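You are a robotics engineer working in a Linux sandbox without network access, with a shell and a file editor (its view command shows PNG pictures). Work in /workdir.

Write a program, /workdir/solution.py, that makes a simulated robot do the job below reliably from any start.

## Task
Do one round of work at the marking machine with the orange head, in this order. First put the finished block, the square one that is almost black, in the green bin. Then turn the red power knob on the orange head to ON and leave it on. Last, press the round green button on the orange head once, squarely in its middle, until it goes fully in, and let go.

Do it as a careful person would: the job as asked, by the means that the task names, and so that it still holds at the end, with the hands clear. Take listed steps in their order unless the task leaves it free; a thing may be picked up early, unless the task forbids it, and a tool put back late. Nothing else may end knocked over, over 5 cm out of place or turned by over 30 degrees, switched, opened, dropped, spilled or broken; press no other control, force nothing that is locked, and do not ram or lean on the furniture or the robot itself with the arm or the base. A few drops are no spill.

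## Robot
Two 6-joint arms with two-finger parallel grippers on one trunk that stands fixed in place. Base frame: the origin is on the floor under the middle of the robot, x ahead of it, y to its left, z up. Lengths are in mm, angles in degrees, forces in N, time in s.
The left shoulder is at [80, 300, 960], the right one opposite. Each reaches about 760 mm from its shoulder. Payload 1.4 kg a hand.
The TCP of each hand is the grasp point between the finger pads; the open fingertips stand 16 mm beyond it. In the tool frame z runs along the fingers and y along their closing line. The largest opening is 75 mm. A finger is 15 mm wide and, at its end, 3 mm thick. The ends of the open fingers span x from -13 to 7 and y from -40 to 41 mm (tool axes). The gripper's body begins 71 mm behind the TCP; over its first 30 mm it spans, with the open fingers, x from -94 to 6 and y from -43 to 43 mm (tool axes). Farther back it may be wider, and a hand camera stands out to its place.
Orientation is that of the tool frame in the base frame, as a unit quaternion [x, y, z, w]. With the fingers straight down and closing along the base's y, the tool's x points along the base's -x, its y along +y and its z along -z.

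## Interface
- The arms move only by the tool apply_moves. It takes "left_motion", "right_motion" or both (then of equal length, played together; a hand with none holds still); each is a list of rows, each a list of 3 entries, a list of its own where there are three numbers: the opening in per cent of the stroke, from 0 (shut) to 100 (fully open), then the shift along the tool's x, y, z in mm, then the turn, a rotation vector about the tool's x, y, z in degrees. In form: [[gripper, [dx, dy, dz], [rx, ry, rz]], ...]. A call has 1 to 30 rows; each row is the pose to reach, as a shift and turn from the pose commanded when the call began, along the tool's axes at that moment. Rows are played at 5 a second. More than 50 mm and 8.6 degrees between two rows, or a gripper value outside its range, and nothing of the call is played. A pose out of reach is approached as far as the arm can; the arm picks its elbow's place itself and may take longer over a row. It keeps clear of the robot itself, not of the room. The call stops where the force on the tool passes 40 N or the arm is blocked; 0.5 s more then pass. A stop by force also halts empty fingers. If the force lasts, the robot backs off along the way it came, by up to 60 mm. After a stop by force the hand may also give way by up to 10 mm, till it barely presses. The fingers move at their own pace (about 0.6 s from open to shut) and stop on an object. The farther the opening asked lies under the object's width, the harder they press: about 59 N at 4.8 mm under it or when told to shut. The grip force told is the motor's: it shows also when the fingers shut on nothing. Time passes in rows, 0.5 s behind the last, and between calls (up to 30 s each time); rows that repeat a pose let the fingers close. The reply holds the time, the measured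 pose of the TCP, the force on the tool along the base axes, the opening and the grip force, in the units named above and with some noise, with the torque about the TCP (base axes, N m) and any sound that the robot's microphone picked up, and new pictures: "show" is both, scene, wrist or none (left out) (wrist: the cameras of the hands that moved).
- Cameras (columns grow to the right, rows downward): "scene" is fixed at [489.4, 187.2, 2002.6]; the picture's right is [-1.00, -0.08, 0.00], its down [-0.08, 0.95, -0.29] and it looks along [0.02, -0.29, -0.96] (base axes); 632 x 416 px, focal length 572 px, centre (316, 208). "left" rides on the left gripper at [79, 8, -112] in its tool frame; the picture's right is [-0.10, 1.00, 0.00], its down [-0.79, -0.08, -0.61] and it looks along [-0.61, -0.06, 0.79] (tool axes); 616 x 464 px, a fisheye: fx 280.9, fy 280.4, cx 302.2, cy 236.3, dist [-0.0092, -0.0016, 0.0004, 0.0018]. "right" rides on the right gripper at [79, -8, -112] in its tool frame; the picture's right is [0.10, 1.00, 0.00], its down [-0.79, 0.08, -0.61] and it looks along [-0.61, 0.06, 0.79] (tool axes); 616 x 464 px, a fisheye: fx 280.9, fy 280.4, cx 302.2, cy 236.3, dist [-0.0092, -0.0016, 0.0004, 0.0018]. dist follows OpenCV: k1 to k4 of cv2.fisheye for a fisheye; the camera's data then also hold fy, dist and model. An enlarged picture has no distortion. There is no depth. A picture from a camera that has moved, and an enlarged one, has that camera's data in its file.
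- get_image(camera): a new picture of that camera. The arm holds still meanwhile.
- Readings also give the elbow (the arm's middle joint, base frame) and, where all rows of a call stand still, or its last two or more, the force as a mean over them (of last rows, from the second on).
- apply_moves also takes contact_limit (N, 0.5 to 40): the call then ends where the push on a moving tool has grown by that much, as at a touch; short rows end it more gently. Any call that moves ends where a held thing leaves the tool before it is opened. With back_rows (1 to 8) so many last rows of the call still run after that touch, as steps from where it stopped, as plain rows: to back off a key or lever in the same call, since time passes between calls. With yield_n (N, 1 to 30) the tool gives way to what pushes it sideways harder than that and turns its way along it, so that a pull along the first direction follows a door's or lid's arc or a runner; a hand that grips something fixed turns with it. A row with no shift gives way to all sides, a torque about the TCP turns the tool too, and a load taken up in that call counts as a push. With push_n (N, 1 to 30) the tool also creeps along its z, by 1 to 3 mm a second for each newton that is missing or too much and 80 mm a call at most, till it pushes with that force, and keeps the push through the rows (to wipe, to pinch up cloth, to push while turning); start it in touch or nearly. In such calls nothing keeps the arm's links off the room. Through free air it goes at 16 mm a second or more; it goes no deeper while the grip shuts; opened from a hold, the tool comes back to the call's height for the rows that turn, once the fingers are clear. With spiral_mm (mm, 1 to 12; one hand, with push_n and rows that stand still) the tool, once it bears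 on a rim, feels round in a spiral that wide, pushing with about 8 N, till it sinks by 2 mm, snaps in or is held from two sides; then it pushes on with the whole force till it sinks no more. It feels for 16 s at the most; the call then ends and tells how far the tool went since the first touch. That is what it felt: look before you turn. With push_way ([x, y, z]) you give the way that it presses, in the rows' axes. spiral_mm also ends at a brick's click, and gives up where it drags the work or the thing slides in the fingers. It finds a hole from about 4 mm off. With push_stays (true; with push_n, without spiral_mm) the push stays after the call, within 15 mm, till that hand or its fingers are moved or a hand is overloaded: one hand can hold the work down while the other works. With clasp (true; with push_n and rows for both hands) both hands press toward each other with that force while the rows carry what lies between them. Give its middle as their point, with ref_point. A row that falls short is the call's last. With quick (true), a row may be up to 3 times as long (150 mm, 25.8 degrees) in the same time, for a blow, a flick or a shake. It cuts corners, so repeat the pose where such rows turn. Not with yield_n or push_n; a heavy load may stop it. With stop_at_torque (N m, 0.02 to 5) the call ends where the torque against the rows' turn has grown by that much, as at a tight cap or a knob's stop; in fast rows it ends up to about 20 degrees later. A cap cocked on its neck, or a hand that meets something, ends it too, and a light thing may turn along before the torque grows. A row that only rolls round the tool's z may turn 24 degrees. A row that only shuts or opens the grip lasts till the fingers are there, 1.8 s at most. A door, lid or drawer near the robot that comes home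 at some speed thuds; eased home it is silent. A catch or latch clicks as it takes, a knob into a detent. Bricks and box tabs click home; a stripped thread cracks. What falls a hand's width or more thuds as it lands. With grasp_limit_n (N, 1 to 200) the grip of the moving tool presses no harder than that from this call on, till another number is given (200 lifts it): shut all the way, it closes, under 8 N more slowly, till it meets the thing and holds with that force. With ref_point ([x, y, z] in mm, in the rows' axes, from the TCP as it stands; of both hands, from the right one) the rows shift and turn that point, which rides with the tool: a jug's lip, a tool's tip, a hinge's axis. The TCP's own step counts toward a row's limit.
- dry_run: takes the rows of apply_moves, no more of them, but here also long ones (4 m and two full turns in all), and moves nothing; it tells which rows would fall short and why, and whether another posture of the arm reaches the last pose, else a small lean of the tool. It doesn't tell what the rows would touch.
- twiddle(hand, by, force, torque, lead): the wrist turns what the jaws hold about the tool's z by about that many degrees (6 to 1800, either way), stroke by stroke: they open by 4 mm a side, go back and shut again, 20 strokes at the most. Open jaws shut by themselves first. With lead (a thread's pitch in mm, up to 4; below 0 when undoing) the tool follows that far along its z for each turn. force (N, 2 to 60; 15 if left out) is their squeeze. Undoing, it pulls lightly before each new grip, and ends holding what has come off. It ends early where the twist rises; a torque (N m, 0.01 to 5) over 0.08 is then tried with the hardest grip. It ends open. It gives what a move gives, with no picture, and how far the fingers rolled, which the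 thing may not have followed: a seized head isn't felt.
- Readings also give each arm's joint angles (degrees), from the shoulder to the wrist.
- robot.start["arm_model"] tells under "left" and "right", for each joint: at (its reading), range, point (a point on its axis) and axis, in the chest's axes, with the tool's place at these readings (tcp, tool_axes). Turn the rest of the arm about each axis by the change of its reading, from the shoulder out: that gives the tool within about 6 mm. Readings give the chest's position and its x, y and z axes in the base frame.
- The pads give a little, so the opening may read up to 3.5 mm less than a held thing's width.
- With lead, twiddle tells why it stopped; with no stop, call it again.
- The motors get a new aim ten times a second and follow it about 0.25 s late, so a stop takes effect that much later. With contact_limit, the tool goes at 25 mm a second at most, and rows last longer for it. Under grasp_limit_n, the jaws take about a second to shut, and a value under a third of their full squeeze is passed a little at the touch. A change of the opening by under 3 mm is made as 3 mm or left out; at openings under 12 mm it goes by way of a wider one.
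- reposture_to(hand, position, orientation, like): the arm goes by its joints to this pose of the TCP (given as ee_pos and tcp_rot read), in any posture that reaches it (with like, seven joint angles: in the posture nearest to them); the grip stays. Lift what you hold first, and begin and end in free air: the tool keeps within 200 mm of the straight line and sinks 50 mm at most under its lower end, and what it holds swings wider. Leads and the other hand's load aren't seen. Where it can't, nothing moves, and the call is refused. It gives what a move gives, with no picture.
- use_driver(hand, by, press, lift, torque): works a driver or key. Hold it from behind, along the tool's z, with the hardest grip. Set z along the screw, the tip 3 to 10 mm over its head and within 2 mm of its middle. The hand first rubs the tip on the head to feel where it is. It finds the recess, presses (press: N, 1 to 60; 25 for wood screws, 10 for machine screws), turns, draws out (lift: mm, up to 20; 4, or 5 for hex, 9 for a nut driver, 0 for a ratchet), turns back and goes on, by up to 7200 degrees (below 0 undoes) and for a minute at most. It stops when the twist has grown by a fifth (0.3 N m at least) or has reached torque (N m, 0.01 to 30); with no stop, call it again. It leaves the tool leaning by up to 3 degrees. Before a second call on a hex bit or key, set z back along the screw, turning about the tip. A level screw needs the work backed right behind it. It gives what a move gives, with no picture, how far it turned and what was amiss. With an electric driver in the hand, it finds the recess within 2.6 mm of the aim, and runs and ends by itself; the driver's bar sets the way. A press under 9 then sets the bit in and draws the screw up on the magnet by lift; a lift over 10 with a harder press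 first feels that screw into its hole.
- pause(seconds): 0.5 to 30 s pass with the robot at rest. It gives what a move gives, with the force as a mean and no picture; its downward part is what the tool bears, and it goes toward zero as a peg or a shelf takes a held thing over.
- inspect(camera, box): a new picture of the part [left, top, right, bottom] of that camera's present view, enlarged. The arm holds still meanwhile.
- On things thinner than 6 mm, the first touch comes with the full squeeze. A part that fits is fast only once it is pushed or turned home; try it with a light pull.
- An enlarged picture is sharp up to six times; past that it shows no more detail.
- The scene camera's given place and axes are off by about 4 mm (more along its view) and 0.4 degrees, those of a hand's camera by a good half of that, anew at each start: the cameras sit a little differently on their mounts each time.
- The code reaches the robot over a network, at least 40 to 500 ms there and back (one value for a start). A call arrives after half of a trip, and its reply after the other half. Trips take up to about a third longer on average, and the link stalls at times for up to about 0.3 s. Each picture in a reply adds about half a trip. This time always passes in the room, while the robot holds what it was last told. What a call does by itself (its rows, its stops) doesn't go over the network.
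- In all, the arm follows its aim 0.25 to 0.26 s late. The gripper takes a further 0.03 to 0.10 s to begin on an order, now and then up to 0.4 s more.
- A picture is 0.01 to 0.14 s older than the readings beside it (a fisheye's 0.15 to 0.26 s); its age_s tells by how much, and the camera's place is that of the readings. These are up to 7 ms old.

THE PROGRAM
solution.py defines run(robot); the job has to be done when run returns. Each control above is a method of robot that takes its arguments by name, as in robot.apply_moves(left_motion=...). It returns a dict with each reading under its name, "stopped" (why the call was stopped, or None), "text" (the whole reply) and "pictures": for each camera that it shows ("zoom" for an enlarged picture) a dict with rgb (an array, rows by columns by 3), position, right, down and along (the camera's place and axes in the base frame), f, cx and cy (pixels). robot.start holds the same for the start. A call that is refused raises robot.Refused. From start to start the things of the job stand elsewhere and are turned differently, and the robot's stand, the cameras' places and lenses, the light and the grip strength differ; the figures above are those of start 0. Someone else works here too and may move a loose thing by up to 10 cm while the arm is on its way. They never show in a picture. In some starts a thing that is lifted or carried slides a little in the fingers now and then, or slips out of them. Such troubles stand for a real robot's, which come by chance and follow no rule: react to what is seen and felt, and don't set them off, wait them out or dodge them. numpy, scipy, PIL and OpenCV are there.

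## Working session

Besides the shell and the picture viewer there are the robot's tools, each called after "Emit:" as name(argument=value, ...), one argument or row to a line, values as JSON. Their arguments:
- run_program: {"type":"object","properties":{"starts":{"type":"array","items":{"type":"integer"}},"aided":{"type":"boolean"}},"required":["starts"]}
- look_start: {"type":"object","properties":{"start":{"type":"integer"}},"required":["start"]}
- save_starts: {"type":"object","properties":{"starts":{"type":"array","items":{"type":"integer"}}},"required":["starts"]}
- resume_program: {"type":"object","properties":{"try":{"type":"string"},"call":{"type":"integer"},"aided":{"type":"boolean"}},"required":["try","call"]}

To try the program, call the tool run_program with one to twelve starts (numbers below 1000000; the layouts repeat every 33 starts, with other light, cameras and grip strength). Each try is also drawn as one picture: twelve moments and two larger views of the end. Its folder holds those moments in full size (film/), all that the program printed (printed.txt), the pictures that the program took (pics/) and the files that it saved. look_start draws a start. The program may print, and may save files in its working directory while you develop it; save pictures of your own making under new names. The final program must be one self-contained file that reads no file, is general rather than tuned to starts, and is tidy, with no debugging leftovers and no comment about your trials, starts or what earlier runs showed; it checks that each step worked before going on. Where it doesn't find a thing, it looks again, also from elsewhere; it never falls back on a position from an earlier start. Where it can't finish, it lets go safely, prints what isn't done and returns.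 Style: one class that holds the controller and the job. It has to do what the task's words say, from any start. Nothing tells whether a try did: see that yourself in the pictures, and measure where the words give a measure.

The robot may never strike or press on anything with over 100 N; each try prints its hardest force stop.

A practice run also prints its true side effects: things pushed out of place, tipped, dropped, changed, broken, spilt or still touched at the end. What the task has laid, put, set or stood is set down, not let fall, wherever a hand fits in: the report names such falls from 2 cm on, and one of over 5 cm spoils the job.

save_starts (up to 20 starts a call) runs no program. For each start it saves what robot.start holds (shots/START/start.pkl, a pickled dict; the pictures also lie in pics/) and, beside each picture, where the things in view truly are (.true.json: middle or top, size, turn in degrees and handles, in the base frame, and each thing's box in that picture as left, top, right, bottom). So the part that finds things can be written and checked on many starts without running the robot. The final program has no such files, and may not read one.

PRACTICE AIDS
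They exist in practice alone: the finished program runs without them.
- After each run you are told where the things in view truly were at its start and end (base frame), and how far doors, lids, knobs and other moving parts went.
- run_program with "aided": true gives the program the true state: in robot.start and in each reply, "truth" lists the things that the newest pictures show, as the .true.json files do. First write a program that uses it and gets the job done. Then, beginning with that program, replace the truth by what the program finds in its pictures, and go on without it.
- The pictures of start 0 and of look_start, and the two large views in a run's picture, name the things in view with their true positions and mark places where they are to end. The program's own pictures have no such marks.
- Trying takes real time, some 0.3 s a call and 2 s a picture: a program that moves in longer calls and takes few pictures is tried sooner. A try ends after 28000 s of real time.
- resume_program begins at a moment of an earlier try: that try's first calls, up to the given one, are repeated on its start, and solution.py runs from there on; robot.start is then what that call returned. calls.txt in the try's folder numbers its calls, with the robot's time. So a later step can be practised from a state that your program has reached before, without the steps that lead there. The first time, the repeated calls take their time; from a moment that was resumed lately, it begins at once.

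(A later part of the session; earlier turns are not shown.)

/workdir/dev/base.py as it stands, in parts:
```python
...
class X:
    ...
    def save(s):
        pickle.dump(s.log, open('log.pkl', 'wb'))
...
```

```bash
cd /workdir; sed -n 481,545p solution.py; sed -n 757,904p solution.py
```

```text
    def play(self, hand, aims, **options):
        """Sends the aims as rows. Returns whether all of them ran."""
        back, lead = inv(self.aim[hand]), change_between(self.read_pose(hand), self.aim[hand])
        rows = [[100 * self.opening[hand] / FULL_GAP, (back @ aim)[:3, 3].tolist(), turn_of(back @ aim).tolist()]
                for aim in aims]
        reply = self.call("apply_moves", **{f"{hand}_motion": rows}, **options)
        if reply["stopped"]:
            self.aim[hand] = self.read_pose(hand)
        elif "out of reach" in reply["text"]:
            self.aim[hand] = nudged(self.read_pose(hand), lead)
        else:
            self.aim[hand] = aims[-1]
            return True
        return False

    def move(self, hand, target, stretch=None):
        """Goes straight toward a true pose, aiming past it by as much as the arm now hangs behind.

        A nearly straight arm dips whenever its stretch is shortened, so that can be kept fixed.
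        """
        error = self.error[hand]
        start = nudged(self.aim[hand], error)
        end = self.stretched(hand, nudged(start, change_between(self.pose(hand), target)), stretch)
        change = change_between(start, end)
        step = 15 if norm(change[:3]) < 150 else 30
        count = min(int(max(norm(change[:3]) / step, norm(change[3:]) / 6)) + 1, 29)
        aims = [nudged(self.stretched(hand, nudged(start, change * (k + 1) / count)), -error) for k in range(count)]
        return self.play(hand, aims + aims[-1:])

    def is_at(self, hand, target, tolerance):
        miss = change_between(self.pose(hand), target)
        return norm(miss[:3]) < tolerance and norm(miss[3:]) < max(tolerance / 2, 1.5)

    def settle(self, hand, target, tolerance, tries=10, stretch=None):
        """Moves again and again, since friction leaves the arm short, but doesn't lean on what
        blocks it. Returns whether it got about there."""
        target, in_vain = self.stretched(hand, target), 0.0
        for _ in range(tries):
            before = self.pose(hand)[:3, 3]
            if self.is_at(hand, target, tolerance) or in_vain > 25 or not self.move(hand, target, stretch):
                break
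            stuck = norm(self.pose(hand)[:3, 3] - before) < 2
            in_vain = in_vain + norm(target[:3, 3] - before) if stuck else 0.0
        return self.is_at(hand, target, tolerance + 2)

    def travel(self, hand, target):
        if not self.settle(hand, target, 18.0, tries=4):
            raise RuntimeError(f"the {hand} arm was held up on its way")

    def go_to_lookout(self, hand, number=0):
        """Takes the hand to a place before the bench from where its camera overlooks it."""
        x, y, z, tilt, heading = LOOKOUTS[number]
        side = 1 if hand == "left" else -1
        if self.pose(hand)[2, 3] < BENCH_HEIGHT + BIN_RIM:
            self.travel(hand, before_grip(self.pose(hand), 100))
        self.travel(hand, tool_pose((x, side * y, z), tilt, side * heading))

    def set_opening(self, hand, opening):
        opening = float(np.clip(opening, 0, FULL_GAP))
        if opening != self.opening[hand]:
            self.opening[hand] = opening
            self.play(hand, [self.aim[hand]] * 3)

    def hand_shape(self, hand, gap):
        """The fingers and the body, then the camera's stick and the camera, in the tool's frame."""
    def reach_for_block(self):
        """Brings the fingers round the block, looking on the way. False if the block isn't where
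        it was or the fingers meet something."""
        self.travel("right", before_grip(self.plan_grip().pose, 100))
        self.check_mount("right")
        if self.sight_bin():
            picture = self.picture("right", apply(self.block, 1.5 * corners_of(BLOCK)))
            middle = (*self.block[:2, 3], self.bin[2, 3] + BLOCK_HEIGHT / 2)
            block, share = fit_block(picture, middle, 10, 35, self.in_the_way("right"))
            if share < 0.55:
                return False
            self.block = block
        elif self.bin_has_moved():
            return False
        grip = self.plan_grip()
        self.set_opening("right", grip.opening)
        for distance, tolerance in ((80, 8.0), (48, 4.0), (27, 3.0), (0, 2.5)):
            stage = before_grip(grip.pose, distance)
            if not (self.settle("right", stage, tolerance) or self.is_at("right", stage, 7.0)):
                self.blocked_headings.append(grip.heading)
                return False
            if not self.sight_block():
                return False
        return self.settle("right", grip.pose, 3.0)

    def pick_block(self):
        """Grips the block and lifts it clear of the bench. Returns whether it is in the hand."""
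        if self.reach_for_block():
            self.set_opening("right", 0)
            grip = self.pose("right")
            self.held = inv(grip) @ self.block
            self.held[1, 3] = 0.0
            if self.is_holding():
                self.settle("right", shifted(grip, (0, 0, 35)), 15.0)
        return self.is_holding()

    def is_holding(self):
        if self.held is not None and not BLOCK_HEIGHT - 6 < self.gap("right") < BLOCK_WIDTH + 4:
            self.part_with_block()
        return self.held is not None

    def part_with_block(self):
        self.left_over_bin = self.is_over_bin(self.pose("right"))
        self.held = None

    def is_over_bin(self, pose):
        """Whether the held block would be within the bin's walls with the hand at that pose."""
        return (abs(apply(inv(self.bin) @ pose @ self.held, corners_of(BLOCK))[:, :2]) < (134, 88)).all()

    def height_over_floor(self, pose):
        """How far the held block would be over the bin's floor with the hand at that pose."""
        return apply(pose @ self.held, corners_of(BLOCK))[:, 2].min() - self.bin[2, 3] - BIN_FLOOR

    def plan_way_in(self):
        """The way from over the rim down into the bin, at one tilt and one stretch of the arm and
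        clear of the walls, that brings the block lowest."""
        outward = heading_of(self.bin[:3, 3] - self.shoulder["right"])
        frame = self.bin @ pose_of(turn=(0, 0, 90 * round((outward - heading_of(self.bin[:3, 0])) / 90)))
        forward, walls = frame[:3, 0], placed(self.bin, BIN_WALLS)
        points = edge_points(self.hand_shape("right", self.gap("right") + 8) + placed(self.held, BLOCK))
        side = 10 * np.sign(apply(inv(frame), self.shoulder["right"])[1])
        ways = []
        for stretch, tilt in product(LONGEST_STRETCH - np.array([0, 30, 60]), range(36, 74, 2)):
            pose, poses, least_room = frame @ tool_pose((-60, side, 0), tilt), [], 15.0
            for height in (BIN_RIM + 30, *np.arange(BIN_RIM, -1, -3)):
                pose = shifted(pose, (0, 0, height - self.height_over_floor(pose)))
                pose = self.stretched("right", pose, stretch - 1, forward)
                room = clearance(apply(pose, points), walls)
                if room < 4.5:
                    break
                poses.append(pose)
                least_room = min(least_room, room)
            if poses and self.is_over_bin(poses[-1]):
                ways.append(SimpleNamespace(top=poses[0], steps=poses[:0:-9][::-1], end=poses[-1], stretch=stretch,
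                                            forward=forward, cost=(poses[-1] @ self.held)[2, 3] - least_room / 2))
        if not ways:
            raise RuntimeError("the hand can't get into the bin")
        return min(ways, key=lambda way: way.cost)

    def carry(self, target, tolerance, stretch=None):
        """Takes the block to a pose of the hand. Returns whether it is still held."""
        if self.is_holding():
            self.settle("right", target, tolerance, tries=4, stretch=stretch)
        return self.is_holding()

    def carry_to_bin(self):
        """Carries the block to just over the bin's rim, looking from before the bin and from there.
        Returns the way in, or None if the block is lost."""
        way, here = self.plan_way_in(), self.pose("right")
        self.carry(shifted(here, (0, 0, way.top[2, 3] + 5 - here[2, 3])), 15.0)
        for distance in (100, 100, 140, 70, 170):
            if not self.carry(shifted(way.top, (0, 0, 5) - distance * way.forward), 10.0):
                return None
            arrived = self.sight_bin()
            if not arrived:
                self.bin_has_moved()
            elif self.is_holding():
                way = self.plan_way_in()
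                arrived = self.carry(way.top, 8.0, way.stretch) and (self.sight_bin(0.65) or not self.bin_has_moved())
            if not self.is_holding():
                return None
            way = self.plan_way_in()
            if arrived:
                return way
        raise RuntimeError("the bin can't be made out from the hand")

    def set_down(self, way):
        """Lowers the block along the way, lets go if it got down, and takes the hand out of the bin."""
        for pose in (way.top, *way.steps):
            self.settle("right", pose, 5.0, tries=3, stretch=way.stretch)
            if not (self.is_holding() and self.is_at("right", pose, 15.0)):
                break
        else:
            self.settle("right", shifted(way.end, (0, 0, -3)), 3.0, tries=2, stretch=way.stretch)
        if self.is_holding() and self.is_over_bin(self.pose("right")):
            if self.height_over_floor(self.pose("right")) < self.height_over_floor(way.end) + 12:
                self.part_with_block()
                self.set_opening("right", self.gap("right") + 10)
        for pose in (*way.steps[::-1], shifted(way.top, (0, 0, 10))):
            if pose[2, 3] > self.pose("right")[2, 3] + 10:
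                self.settle("right", pose, 10.0, stretch=way.stretch)

    def put_block_in_bin(self):
        self.machine = self.search("the machine", self.find_machine, "left")
        self.go_to_lookout("right")
        self.check_mount("right")
        for attempt in range(8):
            self.bin = self.search("the bin", self.find_bin, "right")
            if attempt and self.sees_block_in_bin():
                return
            block = self.look_for(self.find_block, "right")
            if block is None and self.left_over_bin:
                return  # It went into the bin, isn't on the bench, and is hidden by a wall.
            if block is None:
                raise RuntimeError("the block isn't in sight")
            self.block, self.left_over_bin = block, False
            self.pick_block()
            for _ in range(3):
                if self.is_holding() and (way := self.carry_to_bin()):
                    self.set_down(way)
            if self.is_holding():
                break
            self.go_to_lookout("right")
            self.set_opening("right", FULL_GAP)
        raise RuntimeError("the block could not be got into the bin")

    # The machine
```

```bash
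cd /workdir; cat > /tmp/m.py <<'E'
from PIL import Image, ImageDraw
rows={'179':['008_zoom','010_zoom','034_zoom','044_zoom','045_zoom','047_zoom'],
'168':['010_zoom','016_zoom','020_zoom','025_zoom','026_zoom','028_zoom'],
'178':['010_zoom','016_zoom','020_zoom','024_zoom','025_zoom','027_zoom'],
'181':['010_zoom','020_zoom','024_zoom','029_zoom','030_zoom','032_zoom'],
'184':['010_zoom','020_zoom','024_zoom','029_zoom','030_zoom','032_zoom']}
W,H=260,200
im=Image.new('RGB',(W*6,H*5))
for r,(s,ps) in enumerate(rows.items()):
    for c,p in enumerate(ps):
        a=Image.open(f'runs/028_start{s}/pics/{p}.png').convert('RGB'); a.thumbnail((W,H))
        ImageDraw.Draw(a).text((3,3),f'{s} {p}',fill=(255,255,0))
        im.paste(a,(c*W,r*H))
im.save('/tmp/second_approach.png')
sc={'179':['009','043'],'168':['009','024'],'178':['009','023'],'181':['009','028'],'184':['009','028']}
W,H=474,312
im=Image.new('RGB',(W*4,H*3))
i=0
for s,ps in sc.items():
    for p in ps:
        a=Image.open(f'runs/028_start{s}/pics/{p}_scene.png').convert('RGB'); a.thumbnail((W,H))
        ImageDraw.Draw(a).text((3,3),f'{s} {p}',fill=(255,255,0))
        im.paste(a,((i%4)*W,(i//4)*H)); i+=1
im.save('/tmp/second_scene.png')
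E
python3 /tmp/m.py
```

```text
(no output)
```

View /tmp/second_approach.png

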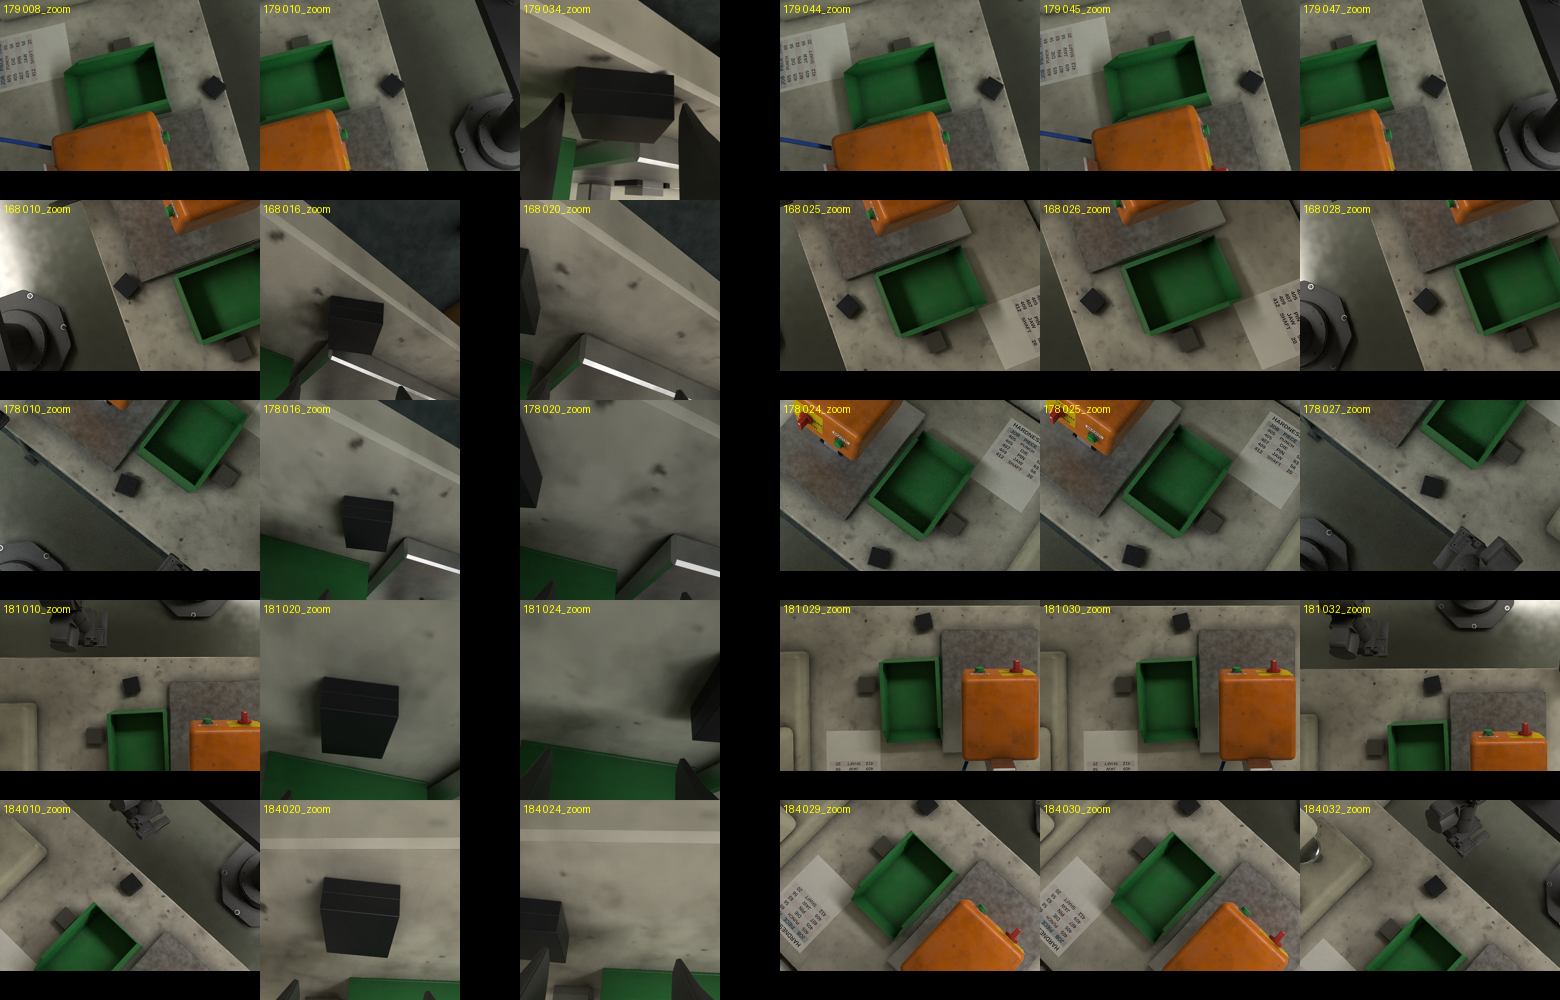

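View /tmp/second_scene.png

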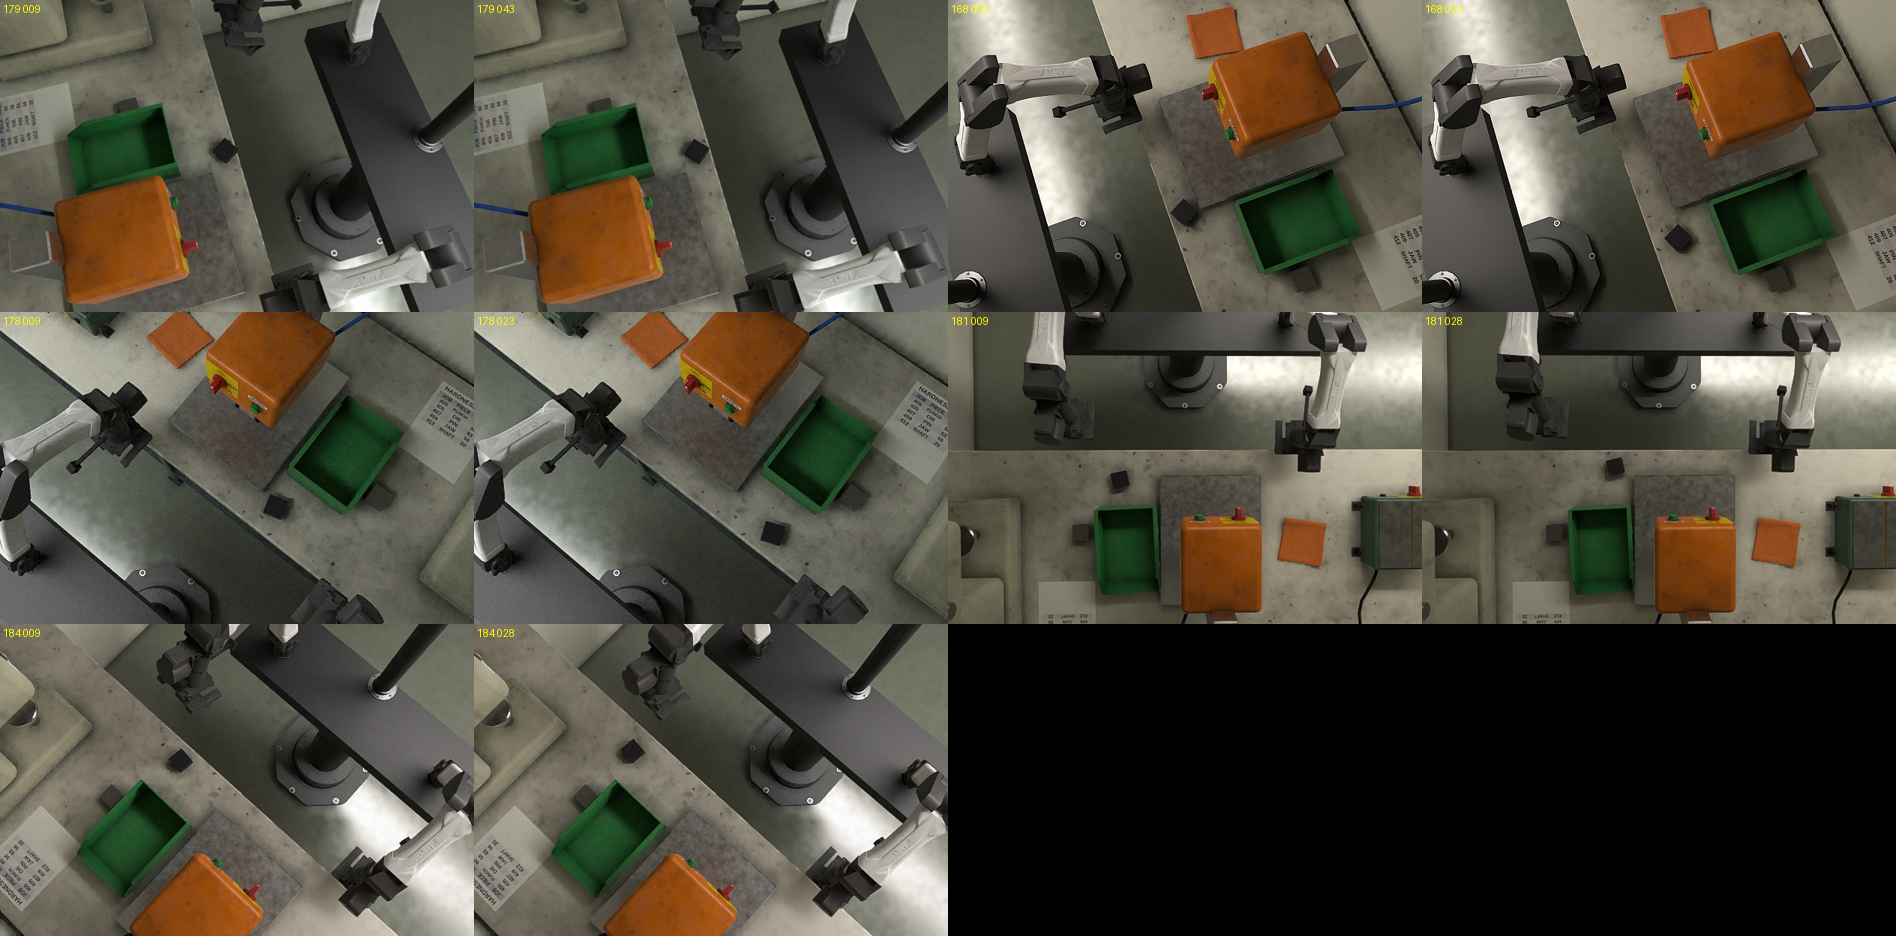

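```bash
cd /workdir; cmp solution.py dev/final_v1.py && cat > solution.py <<'E'
def run(robot):
    s = robot.start
    print({k: s.get(k) for k in ("t", "right_ee_pos", "right_finger_gap", "right_grip_force", "right_force", "stopped")})
    print(s.get("text"))
E
```

```text
(no output)
```

Emit:
resume_program(
  try="028_start179",
  call=31,
)

```text
start 179: the program ran to its end; ended at 39 s after 0 calls; force stops 0; side effects: sample hard is still touched; picture: runs/029_start179/film.png
truly, at the start (base frame, mm): hardened sample middle [511.0, -113.0, 862.0], turned 33.0 degrees; pass bin top [780.0, -170.0, 852.0], turned 90.0 degrees; dot-peen marker power switch middle [656.0, 150.0, 1090.0], turned to 0.0 degrees (shut 0.0, open 90.0); dot-peen marker mark button middle [662.0, 50.0, 1080.0], slid to -0.0 (shut 0.0, open 5.0); annealed sample middle [740.0, -310.0, 862.0], turned 90.0 degrees; dot-peen marker stylus carriage middle [710.0, 100.0, 969.0], slid to 0.0 (shut -16.0, open 16.0); aluminium block middle [730.0, 100.0, 892.0], turned 90.0 degrees; pass bin middle [780.0, -170.0, 895.0], turned 90.0 degrees; anvil wipe middle [780.0, 400.0, 853.0], its own corners [[839.0, 318.0, 851.0], [841.0, 324.0, 853.0], [838.0, 325.0, 854.0], [833.0, 322.0, 856.0]], 27% lying open
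truly, at the end (base frame, mm): hardened sample middle [496.0, -118.0, 865.0], turned 33.0 degrees; pass bin top [780.0, -170.0, 852.0], turned 90.0 degrees; dot-peen marker power switch middle [656.0, 150.0, 1090.0], turned to 0.0 degrees (shut 0.0, open 90.0); dot-peen marker mark button middle [662.0, 50.0, 1080.0], slid to -0.0 (shut 0.0, open 5.0); pass bin middle [780.0, -170.0, 895.0], turned 90.0 degrees; annealed sample middle [740.0, -310.0, 862.0], turned 90.0 degrees; aluminium block middle [730.0, 100.0, 892.0], turned 90.0 degrees; dot-peen marker stylus carriage middle [710.0, 100.0, 969.0], slid to 0.0 (shut -16.0, open 16.0)
truly, parts that move: dot-peen marker power switch turns from 0 (shut) to 90 (open) degrees: 0 at the start, 0 to 0 on the way, 0 at the end; dot-peen marker mark button slides from 0 (shut) to 5 (open) mm: -0 at the start, -0 to -0 on the way, -0 at the end; dot-peen marker stylus carriage slides from -16 (shut) to 16 (open) mm: 0 at the start, 0 to 0 on the way, 0 at the end; hardness tester anvil slides from 0 (shut) to 28 (open) mm: 0 at the start, 0 to 0 on the way, 0 at the end
{'t': 39.2, 'right_ee_pos': [496.6, -111.7, 877.4], 'right_finger_gap': 49.8, 'right_grip_force': 58.0, 'right_force': [-1.3, -0.5, -6.1], 'stopped': None}
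t: 39.2
left_ee_pos: [399.3, 302.0, 886.0]
left_tcp_rot: [0.001, 1.0, 0.003, 0.006]
left_force: [0.0, -0.4, -0.2]
left_ft_torque: [0.01, -0.03, -0.02]
left_finger_gap: 75.0
left_grip_force: 0.0
left_joint angles: [-0.1, 26.6, 0.0, 93.1, 59.6, 90.3, -0.3]
left_elbow: [198.2, 300.1, 1196.1]
right_ee_pos: [496.6, -111.7, 877.4]
right_tcp_rot: [-0.269, 0.919, 0.088, 0.273]
right_force: [-1.3, -0.5, -6.1]
right_ft_torque: [0.09, -0.12, 0.0]
right_finger_gap: 49.8
right_grip_force: 58.0
right_joint angles: [21.7, 28.6, 0.0, 95.7, 23.0, 83.2, -8.9]
right_elbow: [196.0, -246.1, 1192.1]
right joints allow a turn about the tool's z of: [130.0, -110.0]
chest position: [0.3, -0.1, 960.0]
chest axes: [[1.0, 0.0, -0.0001], [0.0, 1.0, 0.0], [0.0001, 0.0, 1.0]]
```

Emit:
resume_program(
  try="028_start179",
  call=32,
)

```text
start 179: the program ran to its end; ended at 41 s after 0 calls; force stops 0; side effects: sample hard is still touched; picture: runs/030_start179/film.png
truly, at the start (base frame, mm): hardened sample middle [511.0, -113.0, 862.0], turned 33.0 degrees; pass bin top [780.0, -170.0, 852.0], turned 90.0 degrees; dot-peen marker power switch middle [656.0, 150.0, 1090.0], turned to 0.0 degrees (shut 0.0, open 90.0); dot-peen marker mark button middle [662.0, 50.0, 1080.0], slid to -0.0 (shut 0.0, open 5.0); annealed sample middle [740.0, -310.0, 862.0], turned 90.0 degrees; dot-peen marker stylus carriage middle [710.0, 100.0, 969.0], slid to 0.0 (shut -16.0, open 16.0); aluminium block middle [730.0, 100.0, 892.0], turned 90.0 degrees; pass bin middle [780.0, -170.0, 895.0], turned 90.0 degrees; anvil wipe middle [780.0, 400.0, 853.0], its own corners [[839.0, 318.0, 851.0], [841.0, 324.0, 853.0], [838.0, 325.0, 854.0], [833.0, 322.0, 856.0]], 27%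 lying open
truly, at the end (base frame, mm): hardened sample middle [505.0, -114.0, 884.0], turned 33.0 degrees; pass bin top [780.0, -170.0, 852.0], turned 90.0 degrees; dot-peen marker power switch middle [656.0, 150.0, 1090.0], turned to 0.0 degrees (shut 0.0, open 90.0); dot-peen marker mark button middle [662.0, 50.0, 1080.0], slid to -0.0 (shut 0.0, open 5.0); pass bin middle [780.0, -170.0, 895.0], turned 90.0 degrees; dot-peen marker stylus carriage middle [710.0, 100.0, 969.0], slid to 0.0 (shut -16.0, open 16.0); annealed sample middle [740.0, -310.0, 862.0], turned 90.0 degrees; aluminium block middle [730.0, 100.0, 892.0], turned 90.0 degrees
truly, parts that move: dot-peen marker power switch turns from 0 (shut) to 90 (open) degrees: 0 at the start, 0 to 0 on the way, 0 at the end; dot-peen marker mark button slides from 0 (shut) to 5 (open) mm: -0 at the start, -0 to -0 on the way, -0 at the end; dot-peen marker stylus carriage slides from -16 (shut) to 16 (open) mm: 0 at the start, 0 to 0 on the way, 0 at the end
{'t': 40.6, 'right_ee_pos': [505.4, -108.2, 897.7], 'right_finger_gap': 49.8, 'right_grip_force': 58.0, 'right_force': [-0.6, 0.1, -7.4], 'stopped': None}
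t: 40.6
left_ee_pos: [399.3, 302.0, 886.0]
left_tcp_rot: [0.001, 1.0, 0.003, 0.006]
left_force: [0.0, -0.4, -0.2]
left_ft_torque: [0.01, -0.03, -0.02]
left_finger_gap: 75.0
left_grip_force: 0.0
left_joint angles: [-0.1, 26.6, 0.0, 93.1, 59.6, 90.3, -0.3]
left_elbow: [198.2, 300.1, 1196.1]
right_ee_pos: [505.4, -108.2, 897.7]
right_tcp_rot: [-0.269, 0.914, 0.09, 0.291]
right_force: [-0.6, 0.1, -7.4]
right_ft_torque: [0.04, -0.09, -0.01]
right_finger_gap: 49.8
right_grip_force: 58.0
right_joint angles: [21.8, 27.6, 0.0, 93.4, 24.1, 83.2, -8.9]
right_elbow: [192.0, -247.1, 1194.1]
right joints allow a turn about the tool's z of: [130.0, -110.0]
chest position: [0.3, -0.1, 960.0]
chest axes: [[1.0, 0.0, -0.0001], [0.0, 1.0, 0.0], [0.0001, 0.0, 1.0]]
```

```bash
cd /workdir; cp dev/final_v1.py solution.py; cmp solution.py src/main.py && echo restored; wc -l solution.py
```

```text
restored
1018 solution.py
```

```bash
cd /workdir; cmp solution.py dev/final_v1.py && cat > solution.py <<'E'
def run(robot):
    s = robot.start
    print({k: s.get(k) for k in ("t", "right_ee_pos", "right_finger_gap", "right_grip_force", "right_force", "stopped")})
    print([l for l in s.get("text").splitlines() if not l.startswith(("left_", "right_", "chest"))])
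E
```

```text
(no output)
```

Emit:
resume_program(
  try="028_start179",
  call=33,
)

```text
start 179: the program ran to its end; ended at 43 s after 0 calls; force stops 0; side effects: none; picture: runs/031_start179/film.png
truly, at the start (base frame, mm): hardened sample middle [511.0, -113.0, 862.0], turned 33.0 degrees; pass bin top [780.0, -170.0, 852.0], turned 90.0 degrees; dot-peen marker power switch middle [656.0, 150.0, 1090.0], turned to 0.0 degrees (shut 0.0, open 90.0); dot-peen marker mark button middle [662.0, 50.0, 1080.0], slid to -0.0 (shut 0.0, open 5.0); annealed sample middle [740.0, -310.0, 862.0], turned 90.0 degrees; dot-peen marker stylus carriage middle [710.0, 100.0, 969.0], slid to 0.0 (shut -16.0, open 16.0); aluminium block middle [730.0, 100.0, 892.0], turned 90.0 degrees; pass bin middle [780.0, -170.0, 895.0], turned 90.0 degrees; anvil wipe middle [780.0, 400.0, 853.0], its own corners [[839.0, 318.0, 851.0], [841.0, 324.0, 853.0], [838.0, 325.0, 854.0], [833.0, 322.0, 856.0]], 27% lying open
truly, at the end (base frame, mm): hardened sample middle [518.0, -112.0, 862.0], turned 42.0 degrees; pass bin top [780.0, -170.0, 852.0], turned 90.0 degrees; dot-peen marker power switch middle [656.0, 150.0, 1090.0], turned to 0.0 degrees (shut 0.0, open 90.0); dot-peen marker mark button middle [662.0, 50.0, 1080.0], slid to -0.0 (shut 0.0, open 5.0); pass bin middle [780.0, -170.0, 895.0], turned 90.0 degrees; dot-peen marker stylus carriage middle [710.0, 100.0, 969.0], slid to 0.0 (shut -16.0, open 16.0); aluminium block middle [730.0, 100.0, 892.0], turned 90.0 degrees; annealed sample middle [740.0, -310.0, 862.0], turned 90.0 degrees; anvil wipe middle [780.0, 400.0, 853.0], its own corners [[839.0, 318.0, 851.0], [841.0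, 324.0, 853.0], [838.0, 325.0, 854.0], [833.0, 322.0, 856.0]], 27% lying open
truly, parts that move: dot-peen marker power switch turns from 0 (shut) to 90 (open) degrees: 0 at the start, 0 to 0 on the way, 0 at the end; dot-peen marker mark button slides from 0 (shut) to 5 (open) mm: -0 at the start, -0 to -0 on the way, -0 at the end; dot-peen marker stylus carriage slides from -16 (shut) to 16 (open) mm: 0 at the start, 0 to 0 on the way, 0 at the end
{'t': 43.3, 'right_ee_pos': [522.6, -102.4, 999.6], 'right_finger_gap': 0.0, 'right_grip_force': 44.5, 'right_force': [-0.5, 0.3, -0.1], 'stopped': 'stopped in row 6 (right hand): the held thing left the tool; the commanded pose is now the measured one'}
['t: 43.3', "right joints allow a turn about the tool's z of: [130.0, -110.0]", 'stopped in row 6 (right hand): the held thing left the tool; the commanded pose is now the measured one']
```

```bash
cd /workdir; cp dev/final_v1.py solution.py; cmp solution.py src/main.py && cmp solution.py runs/028_start179/solution.py && echo restored; python3 -m py_compile solution.py && echo compiles
```

```text
restored
compiles
```

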